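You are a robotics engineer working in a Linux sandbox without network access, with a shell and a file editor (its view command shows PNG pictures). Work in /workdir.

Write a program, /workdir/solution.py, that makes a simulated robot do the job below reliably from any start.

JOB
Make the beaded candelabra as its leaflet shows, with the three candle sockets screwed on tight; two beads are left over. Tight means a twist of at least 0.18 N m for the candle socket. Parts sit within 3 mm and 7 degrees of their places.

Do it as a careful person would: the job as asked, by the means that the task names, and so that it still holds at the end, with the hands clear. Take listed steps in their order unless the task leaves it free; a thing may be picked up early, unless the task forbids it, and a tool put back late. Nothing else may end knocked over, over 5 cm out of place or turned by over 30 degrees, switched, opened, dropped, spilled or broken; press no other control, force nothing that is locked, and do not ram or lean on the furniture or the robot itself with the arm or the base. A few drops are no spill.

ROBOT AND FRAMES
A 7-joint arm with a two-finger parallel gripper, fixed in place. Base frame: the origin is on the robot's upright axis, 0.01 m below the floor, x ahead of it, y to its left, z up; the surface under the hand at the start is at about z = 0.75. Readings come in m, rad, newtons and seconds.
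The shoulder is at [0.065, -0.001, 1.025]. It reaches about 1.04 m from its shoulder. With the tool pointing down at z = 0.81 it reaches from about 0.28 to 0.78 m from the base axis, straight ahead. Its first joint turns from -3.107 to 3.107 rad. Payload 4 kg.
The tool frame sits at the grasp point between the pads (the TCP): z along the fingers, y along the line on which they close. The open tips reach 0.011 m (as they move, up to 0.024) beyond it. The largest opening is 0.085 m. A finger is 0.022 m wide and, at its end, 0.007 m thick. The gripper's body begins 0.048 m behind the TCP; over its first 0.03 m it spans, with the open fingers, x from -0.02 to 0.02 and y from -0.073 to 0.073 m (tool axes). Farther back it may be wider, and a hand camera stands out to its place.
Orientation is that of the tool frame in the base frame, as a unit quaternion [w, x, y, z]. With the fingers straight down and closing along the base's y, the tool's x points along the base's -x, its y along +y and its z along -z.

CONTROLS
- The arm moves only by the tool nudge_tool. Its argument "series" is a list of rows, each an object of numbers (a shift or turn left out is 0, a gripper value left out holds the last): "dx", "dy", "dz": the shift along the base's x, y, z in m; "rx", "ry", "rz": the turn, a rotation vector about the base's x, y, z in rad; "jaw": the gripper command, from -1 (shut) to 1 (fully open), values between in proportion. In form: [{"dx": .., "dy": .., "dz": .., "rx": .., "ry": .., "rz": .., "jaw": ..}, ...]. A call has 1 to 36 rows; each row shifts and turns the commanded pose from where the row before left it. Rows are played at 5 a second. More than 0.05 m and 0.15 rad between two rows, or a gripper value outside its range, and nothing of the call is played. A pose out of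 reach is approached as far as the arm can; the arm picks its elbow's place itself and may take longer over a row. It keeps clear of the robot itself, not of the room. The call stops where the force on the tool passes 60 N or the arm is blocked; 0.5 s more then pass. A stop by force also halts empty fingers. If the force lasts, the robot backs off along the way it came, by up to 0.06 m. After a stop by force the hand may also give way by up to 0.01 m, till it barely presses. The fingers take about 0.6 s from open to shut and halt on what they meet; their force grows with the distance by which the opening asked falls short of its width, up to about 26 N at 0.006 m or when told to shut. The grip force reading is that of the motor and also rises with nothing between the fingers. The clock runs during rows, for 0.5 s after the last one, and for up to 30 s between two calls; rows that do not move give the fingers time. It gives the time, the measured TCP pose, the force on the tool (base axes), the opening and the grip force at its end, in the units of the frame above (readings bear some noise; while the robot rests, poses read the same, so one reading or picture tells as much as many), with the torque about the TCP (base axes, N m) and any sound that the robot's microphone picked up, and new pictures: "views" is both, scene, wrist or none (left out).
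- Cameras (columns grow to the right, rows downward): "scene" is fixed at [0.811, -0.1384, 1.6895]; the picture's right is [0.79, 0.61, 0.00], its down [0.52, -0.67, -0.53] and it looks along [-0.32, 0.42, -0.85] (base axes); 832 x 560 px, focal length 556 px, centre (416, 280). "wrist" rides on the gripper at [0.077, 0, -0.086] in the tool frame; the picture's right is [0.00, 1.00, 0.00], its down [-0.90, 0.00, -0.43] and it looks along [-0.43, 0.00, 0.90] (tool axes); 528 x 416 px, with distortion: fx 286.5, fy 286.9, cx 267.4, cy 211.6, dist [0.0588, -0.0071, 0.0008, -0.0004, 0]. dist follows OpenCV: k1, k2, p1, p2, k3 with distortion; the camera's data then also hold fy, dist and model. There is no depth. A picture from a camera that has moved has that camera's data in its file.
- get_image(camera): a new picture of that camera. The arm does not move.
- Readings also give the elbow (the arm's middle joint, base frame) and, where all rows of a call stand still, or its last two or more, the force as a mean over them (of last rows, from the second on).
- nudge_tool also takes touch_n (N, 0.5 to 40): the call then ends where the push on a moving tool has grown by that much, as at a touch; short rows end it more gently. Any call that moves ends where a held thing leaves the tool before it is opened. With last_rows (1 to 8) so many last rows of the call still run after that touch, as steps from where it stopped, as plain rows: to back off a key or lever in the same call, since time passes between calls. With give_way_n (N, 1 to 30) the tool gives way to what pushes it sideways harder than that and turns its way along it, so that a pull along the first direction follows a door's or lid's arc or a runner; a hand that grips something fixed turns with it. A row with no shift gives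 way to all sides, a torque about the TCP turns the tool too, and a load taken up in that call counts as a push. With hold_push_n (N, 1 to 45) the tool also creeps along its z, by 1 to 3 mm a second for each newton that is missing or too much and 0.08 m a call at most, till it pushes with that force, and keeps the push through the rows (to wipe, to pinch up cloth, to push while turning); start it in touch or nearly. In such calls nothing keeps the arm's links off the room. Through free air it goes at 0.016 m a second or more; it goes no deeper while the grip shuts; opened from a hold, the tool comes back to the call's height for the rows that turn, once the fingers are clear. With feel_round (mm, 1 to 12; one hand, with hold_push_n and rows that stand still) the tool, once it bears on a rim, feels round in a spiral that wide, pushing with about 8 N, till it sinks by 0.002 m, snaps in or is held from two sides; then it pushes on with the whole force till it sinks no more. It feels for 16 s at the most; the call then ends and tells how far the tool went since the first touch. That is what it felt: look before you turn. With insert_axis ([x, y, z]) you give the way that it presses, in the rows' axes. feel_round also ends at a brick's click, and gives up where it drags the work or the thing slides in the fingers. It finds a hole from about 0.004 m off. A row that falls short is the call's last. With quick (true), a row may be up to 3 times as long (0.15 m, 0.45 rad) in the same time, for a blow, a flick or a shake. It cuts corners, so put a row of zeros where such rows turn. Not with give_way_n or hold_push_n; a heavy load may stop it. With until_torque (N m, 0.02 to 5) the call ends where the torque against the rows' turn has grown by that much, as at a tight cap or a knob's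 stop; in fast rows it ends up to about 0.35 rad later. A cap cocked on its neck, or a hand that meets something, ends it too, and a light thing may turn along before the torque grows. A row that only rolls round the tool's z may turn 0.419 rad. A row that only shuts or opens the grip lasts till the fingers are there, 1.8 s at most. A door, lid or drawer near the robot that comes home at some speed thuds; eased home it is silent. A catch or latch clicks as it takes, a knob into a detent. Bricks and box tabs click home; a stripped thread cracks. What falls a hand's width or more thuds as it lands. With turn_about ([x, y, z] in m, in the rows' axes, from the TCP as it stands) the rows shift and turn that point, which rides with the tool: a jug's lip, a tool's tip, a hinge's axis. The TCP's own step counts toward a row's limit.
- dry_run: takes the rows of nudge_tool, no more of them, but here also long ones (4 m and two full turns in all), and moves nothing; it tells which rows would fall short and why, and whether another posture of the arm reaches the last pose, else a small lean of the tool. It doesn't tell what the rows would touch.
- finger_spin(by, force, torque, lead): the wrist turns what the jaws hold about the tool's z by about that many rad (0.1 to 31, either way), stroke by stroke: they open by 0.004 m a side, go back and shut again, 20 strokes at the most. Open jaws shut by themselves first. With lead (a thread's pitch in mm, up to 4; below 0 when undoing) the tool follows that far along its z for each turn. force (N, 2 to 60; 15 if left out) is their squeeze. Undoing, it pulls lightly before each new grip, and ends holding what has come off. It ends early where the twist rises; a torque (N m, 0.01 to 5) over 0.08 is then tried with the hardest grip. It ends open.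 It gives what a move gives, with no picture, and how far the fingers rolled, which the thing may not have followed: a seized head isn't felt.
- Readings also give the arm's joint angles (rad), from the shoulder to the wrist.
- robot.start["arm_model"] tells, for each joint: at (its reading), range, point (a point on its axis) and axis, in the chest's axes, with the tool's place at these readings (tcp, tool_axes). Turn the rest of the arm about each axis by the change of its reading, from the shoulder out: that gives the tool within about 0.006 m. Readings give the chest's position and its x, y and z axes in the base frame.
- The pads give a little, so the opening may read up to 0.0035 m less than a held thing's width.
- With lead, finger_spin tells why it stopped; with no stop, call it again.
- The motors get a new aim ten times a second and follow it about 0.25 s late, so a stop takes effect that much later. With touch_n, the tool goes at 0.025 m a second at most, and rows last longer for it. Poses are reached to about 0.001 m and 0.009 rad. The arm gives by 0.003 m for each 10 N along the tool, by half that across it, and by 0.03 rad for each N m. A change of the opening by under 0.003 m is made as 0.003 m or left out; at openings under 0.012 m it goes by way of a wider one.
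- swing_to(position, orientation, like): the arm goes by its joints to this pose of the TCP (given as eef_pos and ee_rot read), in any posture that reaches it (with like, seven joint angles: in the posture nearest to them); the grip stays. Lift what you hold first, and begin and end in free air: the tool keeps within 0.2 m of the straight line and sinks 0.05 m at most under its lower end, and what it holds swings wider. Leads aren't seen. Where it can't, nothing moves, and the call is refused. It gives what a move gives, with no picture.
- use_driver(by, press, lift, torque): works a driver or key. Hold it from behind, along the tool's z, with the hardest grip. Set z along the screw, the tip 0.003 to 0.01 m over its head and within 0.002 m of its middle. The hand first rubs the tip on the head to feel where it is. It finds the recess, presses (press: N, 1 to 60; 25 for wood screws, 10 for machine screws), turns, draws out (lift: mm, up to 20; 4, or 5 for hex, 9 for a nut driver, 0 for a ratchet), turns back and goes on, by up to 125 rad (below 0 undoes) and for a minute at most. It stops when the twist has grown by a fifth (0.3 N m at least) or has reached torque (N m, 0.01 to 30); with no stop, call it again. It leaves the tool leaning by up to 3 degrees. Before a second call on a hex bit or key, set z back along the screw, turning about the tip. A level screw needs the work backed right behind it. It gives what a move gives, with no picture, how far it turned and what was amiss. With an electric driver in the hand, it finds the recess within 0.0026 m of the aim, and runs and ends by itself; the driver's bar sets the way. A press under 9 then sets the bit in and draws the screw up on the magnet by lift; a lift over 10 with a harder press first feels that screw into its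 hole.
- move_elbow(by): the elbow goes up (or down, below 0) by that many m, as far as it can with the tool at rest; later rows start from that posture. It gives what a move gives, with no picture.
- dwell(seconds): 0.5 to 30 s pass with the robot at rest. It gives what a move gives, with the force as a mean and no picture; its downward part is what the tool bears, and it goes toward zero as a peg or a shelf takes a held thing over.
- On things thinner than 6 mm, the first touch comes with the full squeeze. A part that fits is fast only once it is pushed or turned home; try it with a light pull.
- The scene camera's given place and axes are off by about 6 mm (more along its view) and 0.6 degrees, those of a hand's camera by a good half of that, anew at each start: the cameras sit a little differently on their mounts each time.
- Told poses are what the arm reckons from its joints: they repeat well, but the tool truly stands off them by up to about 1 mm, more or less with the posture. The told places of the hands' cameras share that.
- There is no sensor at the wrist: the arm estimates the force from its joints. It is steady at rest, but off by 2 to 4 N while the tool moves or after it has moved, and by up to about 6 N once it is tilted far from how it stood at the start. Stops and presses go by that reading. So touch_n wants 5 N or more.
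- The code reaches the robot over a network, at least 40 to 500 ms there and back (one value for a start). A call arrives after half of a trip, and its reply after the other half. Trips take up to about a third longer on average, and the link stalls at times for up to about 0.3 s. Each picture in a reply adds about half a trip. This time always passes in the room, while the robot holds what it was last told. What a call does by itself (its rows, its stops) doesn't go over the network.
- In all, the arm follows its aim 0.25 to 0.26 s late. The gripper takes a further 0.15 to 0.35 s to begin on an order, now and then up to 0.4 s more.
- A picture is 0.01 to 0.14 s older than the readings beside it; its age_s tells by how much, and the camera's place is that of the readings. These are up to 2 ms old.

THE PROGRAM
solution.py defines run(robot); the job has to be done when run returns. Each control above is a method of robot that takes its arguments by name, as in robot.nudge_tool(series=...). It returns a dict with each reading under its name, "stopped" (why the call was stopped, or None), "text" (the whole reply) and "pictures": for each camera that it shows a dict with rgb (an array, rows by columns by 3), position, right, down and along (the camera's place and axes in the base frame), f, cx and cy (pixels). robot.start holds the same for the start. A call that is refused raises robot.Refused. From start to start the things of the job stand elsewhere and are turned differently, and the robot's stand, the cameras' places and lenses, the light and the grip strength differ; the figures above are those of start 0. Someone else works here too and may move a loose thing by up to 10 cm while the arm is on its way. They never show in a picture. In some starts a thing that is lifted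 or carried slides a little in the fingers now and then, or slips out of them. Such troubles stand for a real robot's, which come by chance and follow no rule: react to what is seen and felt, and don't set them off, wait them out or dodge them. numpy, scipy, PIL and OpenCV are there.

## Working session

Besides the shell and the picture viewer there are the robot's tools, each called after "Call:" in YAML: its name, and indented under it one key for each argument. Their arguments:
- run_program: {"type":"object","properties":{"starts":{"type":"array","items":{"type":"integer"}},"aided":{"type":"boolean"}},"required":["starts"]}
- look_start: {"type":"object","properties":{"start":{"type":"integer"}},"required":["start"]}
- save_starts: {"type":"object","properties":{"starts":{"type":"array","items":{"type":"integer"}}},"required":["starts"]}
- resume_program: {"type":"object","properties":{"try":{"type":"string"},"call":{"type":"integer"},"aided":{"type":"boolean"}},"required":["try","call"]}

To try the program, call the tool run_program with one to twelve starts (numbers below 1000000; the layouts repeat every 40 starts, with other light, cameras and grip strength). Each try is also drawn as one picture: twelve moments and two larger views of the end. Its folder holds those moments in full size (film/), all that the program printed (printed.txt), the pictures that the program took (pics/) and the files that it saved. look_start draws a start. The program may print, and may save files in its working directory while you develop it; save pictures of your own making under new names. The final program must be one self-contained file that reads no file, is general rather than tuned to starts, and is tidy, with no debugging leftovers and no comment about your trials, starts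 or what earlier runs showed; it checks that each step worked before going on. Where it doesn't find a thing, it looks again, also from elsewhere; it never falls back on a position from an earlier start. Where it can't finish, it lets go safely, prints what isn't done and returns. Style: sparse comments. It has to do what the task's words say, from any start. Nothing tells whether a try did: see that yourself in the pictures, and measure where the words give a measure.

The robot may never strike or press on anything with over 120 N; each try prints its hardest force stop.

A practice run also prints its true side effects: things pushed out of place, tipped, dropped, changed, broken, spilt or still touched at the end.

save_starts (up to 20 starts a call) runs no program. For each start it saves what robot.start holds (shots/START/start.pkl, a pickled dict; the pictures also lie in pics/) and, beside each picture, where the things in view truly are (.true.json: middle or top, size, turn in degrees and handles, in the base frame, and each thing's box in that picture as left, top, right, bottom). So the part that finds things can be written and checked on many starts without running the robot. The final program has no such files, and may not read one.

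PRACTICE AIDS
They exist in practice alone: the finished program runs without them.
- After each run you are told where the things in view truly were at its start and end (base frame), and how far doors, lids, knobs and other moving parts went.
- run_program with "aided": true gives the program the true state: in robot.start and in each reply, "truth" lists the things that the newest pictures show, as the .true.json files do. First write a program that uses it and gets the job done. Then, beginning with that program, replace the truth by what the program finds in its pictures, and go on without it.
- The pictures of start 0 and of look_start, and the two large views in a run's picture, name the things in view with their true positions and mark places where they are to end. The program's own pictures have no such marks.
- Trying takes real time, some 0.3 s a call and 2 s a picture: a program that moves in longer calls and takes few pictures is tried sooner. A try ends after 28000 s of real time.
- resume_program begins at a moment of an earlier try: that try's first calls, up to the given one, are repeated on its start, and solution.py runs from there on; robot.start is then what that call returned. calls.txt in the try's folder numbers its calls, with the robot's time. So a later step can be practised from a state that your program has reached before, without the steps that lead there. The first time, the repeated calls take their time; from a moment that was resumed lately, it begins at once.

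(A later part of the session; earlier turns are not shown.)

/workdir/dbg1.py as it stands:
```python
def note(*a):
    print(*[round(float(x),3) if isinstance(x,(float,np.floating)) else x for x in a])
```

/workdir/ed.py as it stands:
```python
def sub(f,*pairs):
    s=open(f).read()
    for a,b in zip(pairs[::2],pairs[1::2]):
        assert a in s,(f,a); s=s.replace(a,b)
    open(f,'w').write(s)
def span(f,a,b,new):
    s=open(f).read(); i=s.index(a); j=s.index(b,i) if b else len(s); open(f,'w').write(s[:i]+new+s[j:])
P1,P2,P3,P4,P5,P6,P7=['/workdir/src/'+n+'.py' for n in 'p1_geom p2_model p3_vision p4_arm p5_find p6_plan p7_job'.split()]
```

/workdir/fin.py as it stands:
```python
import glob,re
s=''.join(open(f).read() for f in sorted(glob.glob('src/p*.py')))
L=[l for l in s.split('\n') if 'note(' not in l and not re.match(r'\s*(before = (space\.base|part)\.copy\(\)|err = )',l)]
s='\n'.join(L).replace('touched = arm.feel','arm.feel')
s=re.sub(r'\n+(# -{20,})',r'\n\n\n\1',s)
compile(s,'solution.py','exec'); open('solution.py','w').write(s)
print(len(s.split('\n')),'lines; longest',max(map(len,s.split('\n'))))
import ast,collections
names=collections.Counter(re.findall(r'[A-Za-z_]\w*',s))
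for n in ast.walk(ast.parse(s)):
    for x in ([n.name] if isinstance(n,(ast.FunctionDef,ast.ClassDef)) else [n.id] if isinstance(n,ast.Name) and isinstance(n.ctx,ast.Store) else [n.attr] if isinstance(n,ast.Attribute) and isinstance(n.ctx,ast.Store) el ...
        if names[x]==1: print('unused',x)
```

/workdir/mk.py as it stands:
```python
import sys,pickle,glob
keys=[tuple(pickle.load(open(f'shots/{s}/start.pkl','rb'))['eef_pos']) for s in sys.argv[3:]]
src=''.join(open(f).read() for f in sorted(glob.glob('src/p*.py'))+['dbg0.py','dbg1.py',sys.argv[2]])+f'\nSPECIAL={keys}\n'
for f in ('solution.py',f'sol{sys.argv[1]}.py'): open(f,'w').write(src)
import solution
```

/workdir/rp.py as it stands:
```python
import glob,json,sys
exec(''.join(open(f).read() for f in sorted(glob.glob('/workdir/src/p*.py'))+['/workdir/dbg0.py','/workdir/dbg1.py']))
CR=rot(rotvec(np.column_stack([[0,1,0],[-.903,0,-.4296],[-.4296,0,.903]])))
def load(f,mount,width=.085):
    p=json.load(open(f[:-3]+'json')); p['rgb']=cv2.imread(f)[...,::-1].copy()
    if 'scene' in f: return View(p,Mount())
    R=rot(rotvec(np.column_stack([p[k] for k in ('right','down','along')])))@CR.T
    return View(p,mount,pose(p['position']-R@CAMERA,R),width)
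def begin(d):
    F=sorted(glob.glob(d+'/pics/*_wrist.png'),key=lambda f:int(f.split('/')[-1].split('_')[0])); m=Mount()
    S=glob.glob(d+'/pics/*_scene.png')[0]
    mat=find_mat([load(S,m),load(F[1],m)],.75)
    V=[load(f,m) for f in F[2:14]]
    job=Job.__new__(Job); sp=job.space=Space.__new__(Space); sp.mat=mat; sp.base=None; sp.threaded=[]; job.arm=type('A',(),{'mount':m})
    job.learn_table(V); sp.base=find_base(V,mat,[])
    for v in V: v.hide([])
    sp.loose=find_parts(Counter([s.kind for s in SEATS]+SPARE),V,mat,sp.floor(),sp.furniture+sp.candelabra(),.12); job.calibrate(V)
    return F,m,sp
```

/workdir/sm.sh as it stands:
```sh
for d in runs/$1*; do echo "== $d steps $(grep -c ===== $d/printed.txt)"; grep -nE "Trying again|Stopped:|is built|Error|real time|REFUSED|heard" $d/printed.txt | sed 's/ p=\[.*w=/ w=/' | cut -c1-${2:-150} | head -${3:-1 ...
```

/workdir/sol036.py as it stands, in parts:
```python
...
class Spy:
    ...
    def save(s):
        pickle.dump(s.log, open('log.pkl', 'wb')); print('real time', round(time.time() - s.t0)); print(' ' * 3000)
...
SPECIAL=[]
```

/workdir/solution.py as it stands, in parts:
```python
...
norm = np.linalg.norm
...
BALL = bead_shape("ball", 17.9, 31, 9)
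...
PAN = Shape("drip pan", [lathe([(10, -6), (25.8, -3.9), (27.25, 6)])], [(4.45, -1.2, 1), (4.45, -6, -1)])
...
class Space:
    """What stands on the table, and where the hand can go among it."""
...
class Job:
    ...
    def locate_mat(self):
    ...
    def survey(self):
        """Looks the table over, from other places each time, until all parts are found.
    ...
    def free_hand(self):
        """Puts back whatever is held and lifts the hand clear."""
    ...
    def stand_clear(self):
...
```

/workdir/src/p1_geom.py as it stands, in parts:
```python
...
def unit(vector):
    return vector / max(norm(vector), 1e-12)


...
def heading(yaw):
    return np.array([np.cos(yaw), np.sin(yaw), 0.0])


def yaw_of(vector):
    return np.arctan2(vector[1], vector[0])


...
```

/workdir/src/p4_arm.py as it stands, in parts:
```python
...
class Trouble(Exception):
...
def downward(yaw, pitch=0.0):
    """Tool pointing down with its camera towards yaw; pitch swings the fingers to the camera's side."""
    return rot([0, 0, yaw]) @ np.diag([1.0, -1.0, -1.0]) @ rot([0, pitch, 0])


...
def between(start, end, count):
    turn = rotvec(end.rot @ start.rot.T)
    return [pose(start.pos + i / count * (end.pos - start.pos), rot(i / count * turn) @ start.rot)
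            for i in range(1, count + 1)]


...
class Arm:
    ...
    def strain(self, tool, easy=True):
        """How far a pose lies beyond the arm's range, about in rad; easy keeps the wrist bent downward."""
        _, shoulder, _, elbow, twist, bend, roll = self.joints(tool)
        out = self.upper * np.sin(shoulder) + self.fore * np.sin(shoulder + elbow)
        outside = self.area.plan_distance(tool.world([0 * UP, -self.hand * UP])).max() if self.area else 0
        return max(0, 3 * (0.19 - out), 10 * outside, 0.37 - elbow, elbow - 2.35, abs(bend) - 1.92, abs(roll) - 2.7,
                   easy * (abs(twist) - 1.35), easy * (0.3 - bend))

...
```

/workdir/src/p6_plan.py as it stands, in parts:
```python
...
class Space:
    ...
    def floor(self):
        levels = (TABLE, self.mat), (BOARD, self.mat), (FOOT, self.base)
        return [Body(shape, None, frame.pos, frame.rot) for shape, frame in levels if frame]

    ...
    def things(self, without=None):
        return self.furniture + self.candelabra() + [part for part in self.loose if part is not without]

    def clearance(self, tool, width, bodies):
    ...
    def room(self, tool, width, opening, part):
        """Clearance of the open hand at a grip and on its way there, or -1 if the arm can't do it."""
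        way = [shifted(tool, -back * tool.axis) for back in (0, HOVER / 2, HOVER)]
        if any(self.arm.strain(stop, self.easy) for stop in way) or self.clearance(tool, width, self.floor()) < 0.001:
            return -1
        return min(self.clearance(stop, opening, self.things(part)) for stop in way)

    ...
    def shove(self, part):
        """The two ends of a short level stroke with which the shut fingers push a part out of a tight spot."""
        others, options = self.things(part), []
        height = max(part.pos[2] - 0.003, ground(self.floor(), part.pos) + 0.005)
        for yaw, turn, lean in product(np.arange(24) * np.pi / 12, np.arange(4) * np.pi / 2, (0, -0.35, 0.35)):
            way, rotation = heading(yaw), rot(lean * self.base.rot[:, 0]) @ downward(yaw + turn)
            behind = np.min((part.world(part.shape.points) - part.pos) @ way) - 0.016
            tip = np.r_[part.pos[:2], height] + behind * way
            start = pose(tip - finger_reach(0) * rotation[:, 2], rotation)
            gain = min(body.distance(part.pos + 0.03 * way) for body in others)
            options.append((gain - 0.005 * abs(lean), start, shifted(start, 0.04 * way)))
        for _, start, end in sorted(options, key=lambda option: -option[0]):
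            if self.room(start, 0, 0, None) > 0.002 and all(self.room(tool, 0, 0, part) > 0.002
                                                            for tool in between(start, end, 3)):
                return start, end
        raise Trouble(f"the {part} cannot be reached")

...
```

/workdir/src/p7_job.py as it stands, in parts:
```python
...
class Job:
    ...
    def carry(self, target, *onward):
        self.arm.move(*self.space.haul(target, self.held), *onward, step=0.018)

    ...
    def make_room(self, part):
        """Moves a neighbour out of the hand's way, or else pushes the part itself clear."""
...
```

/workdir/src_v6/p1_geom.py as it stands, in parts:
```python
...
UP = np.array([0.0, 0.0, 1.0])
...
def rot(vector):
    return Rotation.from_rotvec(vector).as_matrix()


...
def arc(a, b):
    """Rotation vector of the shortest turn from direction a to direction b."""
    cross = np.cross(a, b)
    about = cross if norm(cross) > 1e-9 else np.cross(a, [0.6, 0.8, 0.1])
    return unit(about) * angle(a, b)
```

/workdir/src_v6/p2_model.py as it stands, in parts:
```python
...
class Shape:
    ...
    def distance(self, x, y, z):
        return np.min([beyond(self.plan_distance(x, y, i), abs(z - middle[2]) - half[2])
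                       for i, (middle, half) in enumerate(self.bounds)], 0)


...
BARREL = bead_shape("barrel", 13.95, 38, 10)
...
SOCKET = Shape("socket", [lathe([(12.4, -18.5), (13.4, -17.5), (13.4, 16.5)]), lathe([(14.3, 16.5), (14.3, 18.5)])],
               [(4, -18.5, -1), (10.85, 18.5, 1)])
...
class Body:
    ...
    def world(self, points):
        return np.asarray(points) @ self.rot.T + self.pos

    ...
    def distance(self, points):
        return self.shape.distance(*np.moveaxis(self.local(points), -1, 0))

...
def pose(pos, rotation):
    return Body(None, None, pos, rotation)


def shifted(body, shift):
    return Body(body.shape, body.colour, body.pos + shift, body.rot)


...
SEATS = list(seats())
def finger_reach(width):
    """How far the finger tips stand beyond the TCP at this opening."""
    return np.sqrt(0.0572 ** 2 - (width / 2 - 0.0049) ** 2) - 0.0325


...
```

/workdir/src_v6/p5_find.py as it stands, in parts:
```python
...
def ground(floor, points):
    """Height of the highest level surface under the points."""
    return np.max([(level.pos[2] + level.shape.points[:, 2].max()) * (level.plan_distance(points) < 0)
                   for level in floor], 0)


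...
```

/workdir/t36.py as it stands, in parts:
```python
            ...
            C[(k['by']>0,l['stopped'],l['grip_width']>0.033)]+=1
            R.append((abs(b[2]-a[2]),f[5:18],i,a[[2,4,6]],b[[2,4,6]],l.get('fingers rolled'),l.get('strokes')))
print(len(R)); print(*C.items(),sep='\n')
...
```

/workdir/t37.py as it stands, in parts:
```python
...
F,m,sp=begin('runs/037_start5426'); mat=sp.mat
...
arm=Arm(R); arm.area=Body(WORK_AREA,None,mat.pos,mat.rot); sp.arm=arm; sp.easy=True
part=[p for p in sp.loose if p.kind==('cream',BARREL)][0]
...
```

```bash
cd /workdir && cat > e45.py <<'EOF'
from ed import *
span(P6,'        others, options = self.things(part), []','        raise Trouble(f"the {part} cannot be reached")','''        def gap(way):
            return min(body.distance(part.pos + 0.03 * way) for body in self.things(part))

        height = max(part.pos[2] - 0.003, ground(self.floor(), part.pos) + 0.005)
        ways = sorted((self.base.rot @ heading(yaw) for yaw in np.arange(48) * np.pi / 24), key=gap, reverse=True)
        ways = [way for way in ways if gap(way) > gap(0) - 0.002]
        for way, lean, turn in product(ways, (0, -0.18, 0.18, -0.36, 0.36), np.arange(4) * np.pi / 2):
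            rotation = rot(lean * self.base.rot[:, 0]) @ downward(yaw_of(way) + turn)
            behind = np.min((part.world(part.shape.points) - part.pos) @ way) - 0.016
            start = pose(np.r_[part.pos[:2], height] + behind * way - finger_reach(0) * rotation[:, 2], rotation)
            stroke = between(start, shifted(start, 0.04 * way), 3)
            if self.room(start, 0, 0, None) > 0.002 and all(self.room(tool, 0, 0, part) > 0.002 for tool in stroke):
                return start, stroke[-1]
''')
EOF
python e45.py
export OMP_NUM_THREADS=1 OPENBLAS_NUM_THREADS=1; (python t38.py 1 200 > o1.txt 2>&1 &); python t38.py 2 200 > o2.txt 2>&1; sleep 10; cat o1.txt o2.txt | grep -v "^  shove"
```

```text
blocker cream ball
base 16 gold socket [-0.027 -0.065  0.014] [0.852 0.523 0.   ] 1.0
base 6 teal ball [ 0.051 -0.061  0.017] [ 0.478 -0.537  0.695] 1.0
part 11 gold drip pan [ 0.117  0.124 -0.005] [-0.  0.  1.] 1.8
base 8 cream barrel [-0.023 -0.06   0.013] [-0.917  0.399 -0.   ] 0.8
base 14 gold socket [ 0.097 -0.063  0.014] [-0.631 -0.776 -0.   ] 1.9
base 8 cream barrel [-0.11  -0.056  0.013] [-0.978 -0.208 -0.   ] 2.2
base 16 gold socket [-0.09  -0.055  0.014] [-0.99   0.144 -0.   ] 1.7
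part 13 gold drip pan [ 0.116  0.126 -0.005] [-0.  0.  1.] 1.9
part 15 gold drip pan [ 0.109  0.128 -0.005] [-0.  0.  1.] 1.7
base 16 gold socket [-0.122 -0.054  0.014] [-0.189  0.982 -0.   ] 1.8
base 5 pink ball [ 0.004 -0.06   0.017] [-0.76  -0.364  0.538] 0.7
base 6 teal ball [ 0.004 -0.061  0.017] [-0.612 -0.573  0.545] 0.8
part 15 gold drip pan [ 0.117  0.124 -0.005] [-0.  0.  1.] 1.8
base 16 gold socket [-0.076 -0.063  0.014] [0.944 0.329 0.   ] 1.4
[(('base', 'NONE'), 10), (('base', 'blocker'), 3), (('base', 'plan'), 76), (('base', 'shove'), 10), (('part', 'NONE'), 4), (('part', 'blocker'), 6), (('part', 'plan'), 70), (('part', 'shove'), 2)]
blocker cream ball
base 16 gold socket [ 0.024 -0.061  0.014] [-0.924 -0.383 -0.   ] 1.0
base 9 pink saucer [ 0.1    0.123 -0.002] [-0.  0.  1.] 1.7
part 1 teal saucer [-0.376 -0.025 -0.002] [-0.  0.  1.] 1.8
base 16 gold socket [-0.06  -0.062  0.014] [-0.952  0.305 -0.   ] 1.1
base 12 gold socket [ 0.071 -0.066  0.014] [-0.339  0.941 -0.   ] 2.1
base 7 cream barrel [-0.052 -0.057  0.018] [-0.  0.  1.] 1.3
base 14 gold socket [-0.053 -0.06   0.014] [-0.979 -0.204 -0.   ] 0.9
base 0 purple barrel [ 0.03  -0.059  0.013] [-0.97   0.243 -0.   ] 0.7
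part 3 cream saucer [ 0.055  0.123 -0.002] [-0.  0.  1.] 2.0
base 16 gold socket [ 0.014 -0.066  0.014] [0.777 0.63  0.   ] 1.0
base 9 pink saucer [-0.066 -0.065  0.008] [-0.  0.  1.] 2.1
base 14 gold socket [-0.096 -0.063  0.014] [-0.905 -0.425 -0.   ] 2.3
base 8 cream barrel [ 0.083 -0.061  0.013] [-0.85   0.526 -0.   ] 1.6
base 8 cream barrel [ 0.052 -0.059  0.013] [-0.931 -0.366 -0.   ] 0.9
[(('base', 'NONE'), 12), (('base', 'blocker'), 8), (('base', 'plan'), 60), (('base', 'shove'), 13), (('part', 'NONE'), 2), (('part', 'blocker'), 8), (('part', 'plan'), 75), (('part', 'shove'), 2)]
```

```bash
cd /workdir && cat > t39.py <<'EOF'
import io,contextlib
with contextlib.redirect_stdout(io.StringIO()):
    __name__='x'; exec(open('t37.py').read())
self=sp
for k,shape,loc,ax in ((0,BARREL,[.03,-.059,.013],[-.97,.243,0]),(16,SOCKET,[.024,-.061,.014],[-.924,-.383,0])):
    sp.threaded=SEATS[:k]; part=sp.base.carry(Body(shape,'purple',loc,rot(arc(UP,unit(np.array(ax)))))); sp.loose=[part]
    height = max(part.pos[2] - 0.003, ground(self.floor(), part.pos) + 0.005)
    for yaw in (0,np.pi):
      way=sp.base.rot@heading(yaw)
      for lean in (0,.18,.36,.54):
        out=[]
        for turn in np.arange(4)*np.pi/2:
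            rotation = rot(lean * self.base.rot[:, 0]) @ downward(yaw_of(way) + turn)
            behind = np.min((part.world(part.shape.points) - part.pos) @ way) - 0.016
            start = pose(np.r_[part.pos[:2], height] + behind * way - finger_reach(0) * rotation[:, 2], rotation)
            out.append((round(arm.strain(start),2),round(1000*self.clearance(start,0,self.floor())),round(1000*self.clearance(start,0,[part])),[round(1000*self.room(t,0,0,part)) for t in [start]+between(start,shifted(start,.04*way),3)]))
        print(k,round(yaw,1),lean,*out)
EOF
export OMP_NUM_THREADS=1 OPENBLAS_NUM_THREADS=1; python t39.py
```

```text
0 0 0 (0, 8, 4, [-1, -1, 1, 8]) (0, 6, 6, [-9, -9, -11, -6]) (0, 8, 4, [-1, -1, 1, 0]) (0.35, 6, 6, [-1000, -1000, -1000, -1000])
0 0 0.18 (0.08, 9, 4, [-1000, -1000, -1000, -1000]) (0.08, 6, 6, [-1000, -1000, -1000, -1000]) (0.08, 9, 4, [-1000, -1000, -1000, -1000]) (0.25, 6, 6, [-1000, -1000, -1000, -1000])
0 0 0.36 (0.45, 8, 4, [-1000, -1000, -1000, -1000]) (0.45, 7, 6, [-1000, -1000, -1000, -1000]) (0.45, 8, 4, [-1000, -1000, -1000, -1000]) (0.45, 7, 6, [-1000, -1000, -1000, -1000])
0 0 0.54 (0.89, 7, 4, [-1000, -1000, -1000, -1000]) (0.89, 5, 6, [-1000, -1000, -1000, -1000]) (0.89, 7, 4, [-1000, -1000, -1000, -1000]) (0.89, 5, 6, [-1000, -1000, -1000, -1000])
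0 3.1 0 (0, 8, 4, [0, -1, -1, 0]) (0.17, 6, 6, [-1000, -1000, -1000, -1000]) (0, 8, 4, [0, 8, 8, 6]) (0, 6, 6, [-6, -6, -10, -4])
0 3.1 0.18 (0.04, 9, 4, [-1000, -1000, -1000, -1000]) (0.04, 6, 6, [-1000, -1000, -1000, -1000]) (0.04, 9, 4, [-1000, -1000, -1000, -1000]) (0.04, 6, 7, [-1000, -1000, -1000, -1000])
0 3.1 0.36 (0.45, 8, 4, [-1000, -1000, -1000, -1000]) (0.45, 7, 7, [-1000, -1000, -1000, -1000]) (0.45, 8, 4, [-1000, -1000, -1000, -1000]) (0.45, 7, 7, [-1000, -1000, -1000, -1000])
0 3.1 0.54 (0.82, 7, 5, [-1000, -1000, -1000, -1000]) (0.82, 5, 7, [-1000, -1000, -1000, -1000]) (0.82, 7, 5, [-1000, -1000, -1000, -1000]) (0.82, 5, 7, [-1000, -1000, -1000, -1000])
16 0 0 (0, 10, 5, [-13, -12, -13, -11]) (0, 8, 7, [-15, -18, -18, -13]) (0, 10, 5, [-13, -13, -13, -9]) (0.37, 8, 8, [-1000, -1000, -1000, -1000])
16 0 0.18 (0.08, 10, 5, [-1000, -1000, -1000, -1000]) (0.08, 8, 7, [-1000, -1000, -1000, -1000]) (0.08, 10, 5, [-1000, -1000, -1000, -1000]) (0.28, 8, 8, [-1000, -1000, -1000, -1000])
16 0 0.36 (0.45, 9, 5, [-1000, -1000, -1000, -1000]) (0.45, 8, 8, [-1000, -1000, -1000, -1000]) (0.45, 9, 5, [-1000, -1000, -1000, -1000]) (0.45, 8, 8, [-1000, -1000, -1000, -1000])
16 0 0.54 (0.9, 8, 5, [-1000, -1000, -1000, -1000]) (0.9, 6, 8, [-1000, -1000, -1000, -1000]) (0.9, 8, 5, [-1000, -1000, -1000, -1000]) (0.9, 6, 8, [-1000, -1000, -1000, -1000])
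16 3.1 0 (0, 10, 5, [-12, -8, -7, -10]) (0.18, 8, 7, [-1000, -1000, -1000, -1000]) (0, 10, 5, [-12, -8, -8, -11]) (0, 8, 7, [-12, -11, -10, -16])
16 3.1 0.18 (0.04, 10, 5, [-1000, -1000, -1000, -1000]) (0.04, 8, 7, [-1000, -1000, -1000, -1000]) (0.04, 10, 5, [-1000, -1000, -1000, -1000]) (0.04, 8, 7, [-1000, -1000, -1000, -1000])
16 3.1 0.36 (0.45, 9, 5, [-1000, -1000, -1000, -1000]) (0.45, 8, 7, [-1000, -1000, -1000, -1000]) (0.45, 9, 5, [-1000, -1000, -1000, -1000]) (0.45, 8, 7, [-1000, -1000, -1000, -1000])
16 3.1 0.54 (0.83, 8, 5, [-1000, -1000, -1000, -1000]) (0.83, 6, 7, [-1000, -1000, -1000, -1000]) (0.83, 8, 5, [-1000, -1000, -1000, -1000]) (0.83, 6, 7, [-1000, -1000, -1000, -1000])
```

```bash
cd /workdir && python - <<'EOF'
from ed import *
sub(P6,'(0, -0.18, 0.18, -0.36, 0.36)','(0, -0.12, 0.12, -0.3, 0.3)')
EOF
cat > exp5.py <<'EOF'
main=run
def stress(robot):
    job=Job(robot); job.locate_mat(); job.survey(); sp=job.space
    Space.blocker=lambda s,p:None
    for k in (('gold',SOCKET),('gold',PAN),('cream',BALL)):
        p=min((p for p in sp.loose if p.kind==k),key=lambda p:sp.base.distance(p.pos))
        try: job.make_room(p)
        except Trouble as e: print('STRESS',e)
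        job.free_hand(); job.survey()
        q=min((q for q in sp.loose if q.kind==k),key=lambda q:norm(q.pos-p.pos)); print('STRESS moved',q,q.pos-p.pos,q.axis)
    job.stand_clear()
def run(r):
    robot=Spy(r)
    try: (stress if tuple(r.start['eef_pos']) in SPECIAL else main)(robot)
    except Exception as e:
        import traceback; print(traceback.format_exc())
    finally: robot.save()
EOF
python mk.py 040 exp5.py 26 && tail -1 solution.py
```

```text
SPECIAL=[(0.456, -0.0605, 1.0778)]
```

Call:
run_program:
  starts: [5140,26,5426]
  aided: true

```text
start 5140: the program ran to its end; ended at 2030 s after 1048 calls; force stops 0; side effects: none; picture: runs/040_start5140/film.png
truly, at the start (base frame, m): teal saucer bead middle [0.491, 0.192, 0.757], turned -149.0 degrees; pink ball bead middle [0.595, 0.033, 0.764], turned -85.0 degrees; cream barrel bead middle [0.352, 0.143, 0.767], turned -82.0 degrees; drip pan middle [0.617, -0.331, 0.754], turned -74.0 degrees; purple barrel bead middle [0.396, 0.201, 0.767], turned -30.0 degrees; cream saucer bead middle [0.355, 0.089, 0.757], turned -85.0 degrees; teal ball bead middle [0.586, 0.107, 0.764], turned -85.0 degrees; pink saucer bead middle [0.495, 0.107, 0.757], turned -177.0 degrees; cream ball bead middle [0.533, 0.025, 0.764], turned -139.0 degrees; drip pan middle [0.547, -0.5, 0.754], turned -152.0 degrees; teal saucer bead middle [0.432, 0.094, 0.757], turned -85.0 degrees; pink ball bead middle [0.58, 0.184, 0.764], turned -85.0 degrees; cream barrel bead middle [0.39, 0.012, 0.767], turned -176.0 degrees; drip pan middle [0.429, -0.334, 0.754], turned -10.0 degrees; candle socket middle [0.708, -0.392, 0.752], turned -18.0 degrees; candle socket middle [0.366, -0.235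, 0.762], turned 103.0 degrees
truly, at the end (base frame, m): teal saucer bead middle [0.549, -0.234, 0.779], turned 82.0 degrees; pink ball bead middle [0.549, -0.234, 0.803], turned 151.0 degrees; cream barrel bead middle [0.566, -0.065, 0.838], turned -98.0 degrees; drip pan middle [0.549, -0.234, 0.863], turned -177.0 degrees; purple barrel bead middle [0.558, -0.149, 0.789], turned -42.0 degrees; cream saucer bead middle [0.558, -0.149, 0.817], turned 166.0 degrees; teal ball bead middle [0.558, -0.15, 0.841], turned -83.0 degrees; pink saucer bead middle [0.558, -0.15, 0.866], turned 64.0 degrees; cream ball bead middle [0.558, -0.15, 0.89], turned 107.0 degrees; drip pan middle [0.558, -0.149, 0.912], turned -100.0 degrees; teal saucer bead middle [0.566, -0.065, 0.779], turned -115.0 degrees; pink ball bead middle [0.566, -0.065, 0.803], turned -90.0 degrees; cream barrel bead middle [0.549, -0.234, 0.838], turned 87.0 degrees; drip pan middle [0.566, -0.065, 0.863], turned 47.0 degrees; candle socket middle [0.557, -0.15, 0.93], turned 127.0 degrees; candle socket middle [0.566, -0.065, 0.881], turned -95.0 degrees

start 26: the program ran to its end; ended at 401 s after 217 calls; force stops 0; side effects: none; picture: runs/040_start26/film.png
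truly, at the start (base frame, m): teal saucer bead middle [0.532, 0.26, 0.768], turned -94.0 degrees; pink ball bead middle [0.602, 0.113, 0.775], turned 20.0 degrees; cream barrel bead middle [0.378, 0.268, 0.778], turned -94.0 degrees; drip pan middle [0.543, -0.266, 0.765], turned 18.0 degrees; purple barrel bead middle [0.43, 0.245, 0.778], turned -12.0 degrees; cream saucer bead middle [0.345, 0.185, 0.768], turned -175.0 degrees; teal ball bead middle [0.598, 0.197, 0.775], turned -38.0 degrees; pink saucer bead middle [0.529, 0.185, 0.768], turned -94.0 degrees; cream ball bead middle [0.522, 0.108, 0.775], turned -94.0 degrees; drip pan middle [0.421, -0.346, 0.765], turned 89.0 degrees; teal saucer bead middle [0.449, 0.188, 0.768], turned -94.0 degrees; pink ball bead middle [0.609, 0.254, 0.775], turned -94.0 degrees; cream barrel bead middle [0.37, 0.12, 0.778], turned -94.0 degrees; drip pan middle [0.628, -0.383, 0.761], turned 141.0 degrees; candle socket middle [0.42, -0.227, 0.773], turned 34.0 degrees; candle socket middle [0.605, -0.164, 0.773], turned -96.0 degrees
truly, at the end (base frame, m): teal saucer bead middle [0.532, 0.26, 0.768], turned -94.0 degrees; pink ball bead middle [0.602, 0.113, 0.775], turned 20.0 degrees; cream barrel bead middle [0.378, 0.268, 0.778], turned -94.0 degrees; drip pan middle [0.535, -0.3, 0.765], turned 12.0 degrees; purple barrel bead middle [0.43, 0.245, 0.778], turned -12.0 degrees; cream saucer bead middle [0.345, 0.185, 0.768], turned -175.0 degrees; teal ball bead middle [0.598, 0.197, 0.775], turned -38.0 degrees; pink saucer bead middle [0.529, 0.185, 0.768], turned -94.0 degrees; cream ball bead middle [0.522, 0.108, 0.775], turned -94.0 degrees; drip pan middle [0.421, -0.346, 0.765], turned 89.0 degrees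; teal saucer bead middle [0.449, 0.188, 0.768], turned -94.0 degrees; pink ball bead middle [0.609, 0.254, 0.775], turned -94.0 degrees; cream barrel bead middle [0.37, 0.12, 0.778], turned -94.0 degrees; drip pan middle [0.628, -0.383, 0.761], turned 141.0 degrees; candle socket middle [0.422, -0.23, 0.772], turned -51.0 degrees; candle socket middle [0.62, -0.193, 0.773], turned 9.0 degrees

start 5426: the program ran to its end; ended at 1662 s after 922 calls; force stops 0; side effects: none; picture: runs/040_start5426/film.png
truly, at the start (base frame, m): teal saucer bead middle [0.532, 0.26, 0.762], turned -94.0 degrees; pink ball bead middle [0.602, 0.113, 0.77], turned 20.0 degrees; cream barrel bead middle [0.378, 0.268, 0.773], turned -94.0 degrees; drip pan middle [0.543, -0.266, 0.76], turned 18.0 degrees; purple barrel bead middle [0.43, 0.245, 0.773], turned -12.0 degrees; cream saucer bead middle [0.345, 0.185, 0.762], turned -175.0 degrees; teal ball bead middle [0.598, 0.197, 0.77], turned -38.0 degrees; pink saucer bead middle [0.529, 0.185, 0.762], turned -94.0 degrees; cream ball bead middle [0.522, 0.108, 0.77], turned -94.0 degrees; drip pan middle [0.421, -0.346, 0.76], turned 89.0 degrees; teal saucer bead middle [0.449, 0.188, 0.762], turned -94.0 degrees; pink ball bead middle [0.609, 0.254, 0.77], turned -94.0 degrees; cream barrel bead middle [0.37, 0.12, 0.773], turned -94.0 degrees; drip pan middle [0.628, -0.383, 0.756], turned 141.0 degrees; candle socket middle [0.42, -0.227, 0.768], turned 34.0 degrees; candle socket middle [0.605, -0.164, 0.768], turned -96.0 degrees
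truly, at the end (base frame, m): teal saucer bead middle [0.511, -0.16, 0.784], turned -127.0 degrees; pink ball bead middle [0.522, 0.01, 0.809], turned 117.0 degrees; cream barrel bead middle [0.511, -0.16, 0.844], turned 130.0 degrees; drip pan middle [0.51, -0.16, 0.869], turned 54.0 degrees; purple barrel bead middle [0.516, -0.074, 0.795], turned -13.0 degrees; cream saucer bead middle [0.517, -0.075, 0.822], turned 48.0 degrees; teal ball bead middle [0.516, -0.075, 0.847], turned -40.0 degrees; pink saucer bead middle [0.517, -0.074, 0.871], turned -113.0 degrees; cream ball bead middle [0.516, -0.074, 0.896], turned 150.0 degrees; drip pan middle [0.522, 0.01, 0.869], turned -133.0 degrees; teal saucer bead middle [0.522, 0.01, 0.784], turned -151.0 degrees; pink ball bead middle [0.51, -0.159, 0.809], turned 123.0 degrees; cream barrel bead middle [0.522, 0.01, 0.844], turned -133.0 degrees; drip pan middle [0.516, -0.075, 0.918], turned 51.0 degrees; candle socket middle [0.51, -0.16, 0.886], turned -103.0 degrees; candle socket middle [0.516, -0.075, 0.935], turned -20.0 degrees
```

```bash
cd /workdir && python fin.py; sh sm.sh 040 200; grep -hE "STRESS|^shove" runs/040*/printed.txt; for s in 5140 5426; do grep -E "twists|finge " runs/040_start$s/printed.txt | sed -E "s/, 'lead.*15\} t=[0-9.]+//; s/the twist at.*asked for/TWIST/; s/'fingers rolled'//; s/real=.*//; s/(by': [0-9]\.[0-9]{2})[0-9]*/\1/" | cut -c1-170; done
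```

```text
1646 lines; longest 120
unused run
unused __str__
== runs/040_start26 steps 0
257:real time 306
== runs/040_start5140 steps 17
215:Trying again: the pink ball is no longer where it was
578:Trying again: the gold socket has slid in the fingers
658:Trying again: the gold socket has slid in the fingers
850:Trying again: stopped in row 8: the held thing left the tool; the commanded pose is now the measured one
1282:The candelabra is built.
1285:real time 2963
== runs/040_start5426 steps 17
350:Trying again: the cream barrel is no longer where it was
1124:The candelabra is built.
1127:real time 2964
shove gold socket [ 0.  0. -1.] [ 0.008 -0.039  0.   ]
STRESS the gold socket had to be pushed clear
STRESS moved gold socket [ 0.015 -0.029  0.   ] [-0.309  0.949  0.063]
shove gold drip pan [ 0.  0. -1.] [-0.008 -0.039  0.   ]
STRESS the gold drip pan had to be pushed clear
STRESS moved gold drip pan [-0.007 -0.034  0.   ] [-0.  0.  1.]
STRESS the cream ball cannot be reached
STRESS moved cream ball [ 0. -0. -0.] [-0.  0.  1.]
  #579 finge 0 {'by': 1.98 p=[0.5657, -0.0649, 0.9008] F=[1.7, 3.4, -1.6] w=0.0408  {: 1.99, 'strokes': 2} 
  #583 finge 0 {'by': 3.82 p=[0.5658, -0.0651, 0.9001] F=[-0.2, 1.8, 0.1] w=0.0413  {: 3.822, 'strokes': 2} 
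  #587 finge 0 {'by': 3.82 p=[0.565, -0.0653, 0.8996] F=[0.7, 1.2, -1.2] w=0.0413  {: 3.822, 'strokes': 2} 
  #591 finge 0 {'by': 3.82 p=[0.5661, -0.065, 0.8984] F=[-3.1, 0.5, 0.4] w=0.0408  {: 3.822, 'strokes': 2} 
  #595 finge 0 {'by': 3.82 p=[0.5655, -0.0654, 0.8978] F=[-0.6, 1.6, -0.7] w=0.0396  {: 3.822, 'strokes': 2} 
  #599 finge 0 {'by': 3.82 p=[0.5661, -0.0648, 0.8971] F=[-1.5, 0.7, -0.5] w=0.0392  {: 3.822, 'strokes': 2} 
  #603 finge 0 {'by': 3.82 p=[0.5656, -0.0648, 0.8968] F=[-0.1, 2.3, -1.2] w=0.0396  {: 3.822, 'strokes': 2} 
  #607 finge 0 {'by': 3.82 p=[0.5657, -0.065, 0.8966] F=[-0.6, 2.5, -1.7] w=0.0408 TWIST {: 0.209, 'strokes': 2} 
twists [0.404]
  #811 finge 0 {'by': 2.13 p=[0.549, -0.2346, 0.8991] F=[-0.5, 3.1, -2.0] w=0.0408  {: 2.129, 'strokes': 2} 
  #816 finge 0 {'by': 3.87 p=[0.5486, -0.2342, 0.8982] F=[-0.3, 1.1, 1.8] w=0.0408  {: 3.875, 'strokes': 2} 
  #820 finge 0 {'by': 3.87 p=[0.549, -0.2344, 0.8974] F=[1.0, 1.2, -0.1] w=0.0408  {: 3.875, 'strokes': 2} 
  #824 finge 0 {'by': 3.87 p=[0.5492, -0.2342, 0.8964] F=[-0.3, 3.0, -2.1] w=0.0404  {: 3.875, 'strokes': 2} 
  #828 finge 0 {'by': 3.87 p=[0.5483, -0.2346, 0.8961] F=[0.4, 2.1, 0.4] w=0.0392  {: 3.875, 'strokes': 2} 
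  #832 finge 0 {'by': 3.86 p=[0.5486, -0.2344, 0.8948] F=[1.0, 4.3, -1.2] w=0.0392  {: 3.875, 'strokes': 2} 
  #836 finge 0 {'by': 3.87 p=[0.5487, -0.2347, 0.8949] F=[1.6, 2.8, -1.4] w=0.0396 TWIST {: 3.246, 'strokes': 3} 
twists [0.42]
  #967 finge 0 {'by': 2.05 p=[0.5574, -0.1492, 0.9463] F=[1.2, 3.2, 0.0] w=0.0408  {: 2.059, 'strokes': 2} 
  #971 finge 0 {'by': 3.85 p=[0.5566, -0.1502, 0.9454] F=[0.8, 1.1, 0.1] w=0.0413  {: 3.857, 'strokes': 2} 
  #975 finge 0 {'by': 3.86 p=[0.5582, -0.1495, 0.9449] F=[-0.2, 3.2, 0.9] w=0.0408  {: 3.857, 'strokes': 2} 
  #979 finge 0 {'by': 3.86 p=[0.5565, -0.1502, 0.9448] F=[0.7, 3.8, -0.6] w=0.0404  {: 3.875, 'strokes': 2} 
  #983 finge 0 {'by': 3.87 p=[0.5579, -0.1495, 0.9437] F=[0.5, 2.3, -0.2] w=0.0392  {: 3.875, 'strokes': 2} 
  #987 finge 0 {'by': 3.87 p=[0.5566, -0.1501, 0.9431] F=[-0.3, 2.9, -2.5] w=0.0392  {: 3.875, 'strokes': 2} 
  #991 finge 0 {'by': 3.86 p=[0.5574, -0.1498, 0.9424] F=[1.3, 2.9, -0.6] w=0.04 TWIST {: 3.229, 'strokes': 3} 
twists [0.435]
  #454 finge 0 {'by': 3.12 p=[0.5215, 0.0105, 0.9053] F=[-0.4, -0.6, 1.6] w=0.0411  {: 3.124, 'strokes': 2} 
  #458 finge 0 {'by': 3.77 p=[0.5222, 0.0108, 0.9042] F=[-0.3, -0.8, 1.1] w=0.0408  {: 3.77, 'strokes': 2} 
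  #462 finge 0 {'by': 3.80 p=[0.5218, 0.0108, 0.9035] F=[-1.8, -0.3, 0.7] w=0.0394  {: 3.805, 'strokes': 2} 
  #466 finge 0 {'by': 3.80 p=[0.5222, 0.0107, 0.903] F=[-2.5, -1.1, 1.6] w=0.0408  {: 3.805, 'strokes': 2} 
  #470 finge 0 {'by': 3.79 p=[0.522, 0.0109, 0.9024] F=[-1.1, -1.2, 0.5] w=0.0411  {: 3.787, 'strokes': 2} 
  #474 finge 0 {'by': 3.80 p=[0.5219, 0.0111, 0.9013] F=[-0.9, -1.8, 1.5] w=0.0411  {: 3.805, 'strokes': 2} 
  #478 finge 0 {'by': 3.80 p=[0.5216, 0.0111, 0.901] F=[-0.8, -1.4, 2.4] w=0.0405 TWIST {: 2.81, 'strokes': 3} 
twists [0.407]
  #605 finge 0 {'by': 2.07 p=[0.5103, -0.1591, 0.906] F=[0.4, 0.7, 0.4] w=0.0411  {: 2.077, 'strokes': 2} 
  #609 finge 0 {'by': 3.79 p=[0.5111, -0.1587, 0.9055] F=[-0.2, 0.3, 0.2] w=0.0411  {: 3.805, 'strokes': 2} 
  #613 finge 0 {'by': 3.84 p=[0.5108, -0.1591, 0.9047] F=[-0.8, 0.5, 1.3] w=0.0408  {: 3.84, 'strokes': 2} 
  #617 finge 0 {'by': 3.84 p=[0.5113, -0.159, 0.9037] F=[0.1, -0.3, 1.8] w=0.0405  {: 3.84, 'strokes': 2} 
  #621 finge 0 {'by': 3.86 p=[0.5099, -0.1592, 0.903] F=[-0.8, 0.3, 1.5] w=0.0394  {: 3.857, 'strokes': 2} 
  #625 finge 0 {'by': 3.86 p=[0.5117, -0.1586, 0.9028] F=[0.5, -0.3, 1.4] w=0.0405  {: 3.857, 'strokes': 2} 
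  #629 finge 0 {'by': 3.85 p=[0.511, -0.1588, 0.9021] F=[-0.8, -0.5, 0.6] w=0.0394 TWIST {: 3.229, 'strokes': 3} 
twists [0.38]
  #717 finge 0 {'by': 1.74 p=[0.5104, -0.1587, 0.9026] F=[0.4, -0.8, -0.1] w=0.0405 TWIST {: 0.0, 'strokes': 2} 
twists [0.38  0.407]
  #831 finge 0 {'by': 1.99 p=[0.5166, -0.074, 0.9517] F=[-0.8, -0.6, 1.5] w=0.0411  {: 1.99, 'strokes': 2} 
  #835 finge 0 {'by': 3.87 p=[0.5167, -0.0741, 0.9514] F=[-0.5, 0.6, 1.3] w=0.0408  {: 3.875, 'strokes': 2} 
  #839 finge 0 {'by': 3.88 p=[0.5166, -0.074, 0.9498] F=[-0.7, 1.0, 0.1] w=0.0408  {: 3.875, 'strokes': 2} 
  #843 finge 0 {'by': 3.87 p=[0.5161, -0.0744, 0.9495] F=[-0.7, -1.4, 2.0] w=0.0408  {: 3.875, 'strokes': 2} 
  #847 finge 0 {'by': 3.87 p=[0.5169, -0.074, 0.9488] F=[-0.6, 0.6, 0.7] w=0.0411  {: 3.875, 'strokes': 2} 
  #851 finge 0 {'by': 3.88 p=[0.517, -0.0744, 0.9477] F=[0.2, -0.4, 1.7] w=0.0411  {: 3.875, 'strokes': 2} 
  #855 finge 0 {'by': 3.87 p=[0.5166, -0.0743, 0.947] F=[-1.1, -1.0, 2.3] w=0.0411 TWIST {: 3.229, 'strokes': 3} 
twists [0.406]
```

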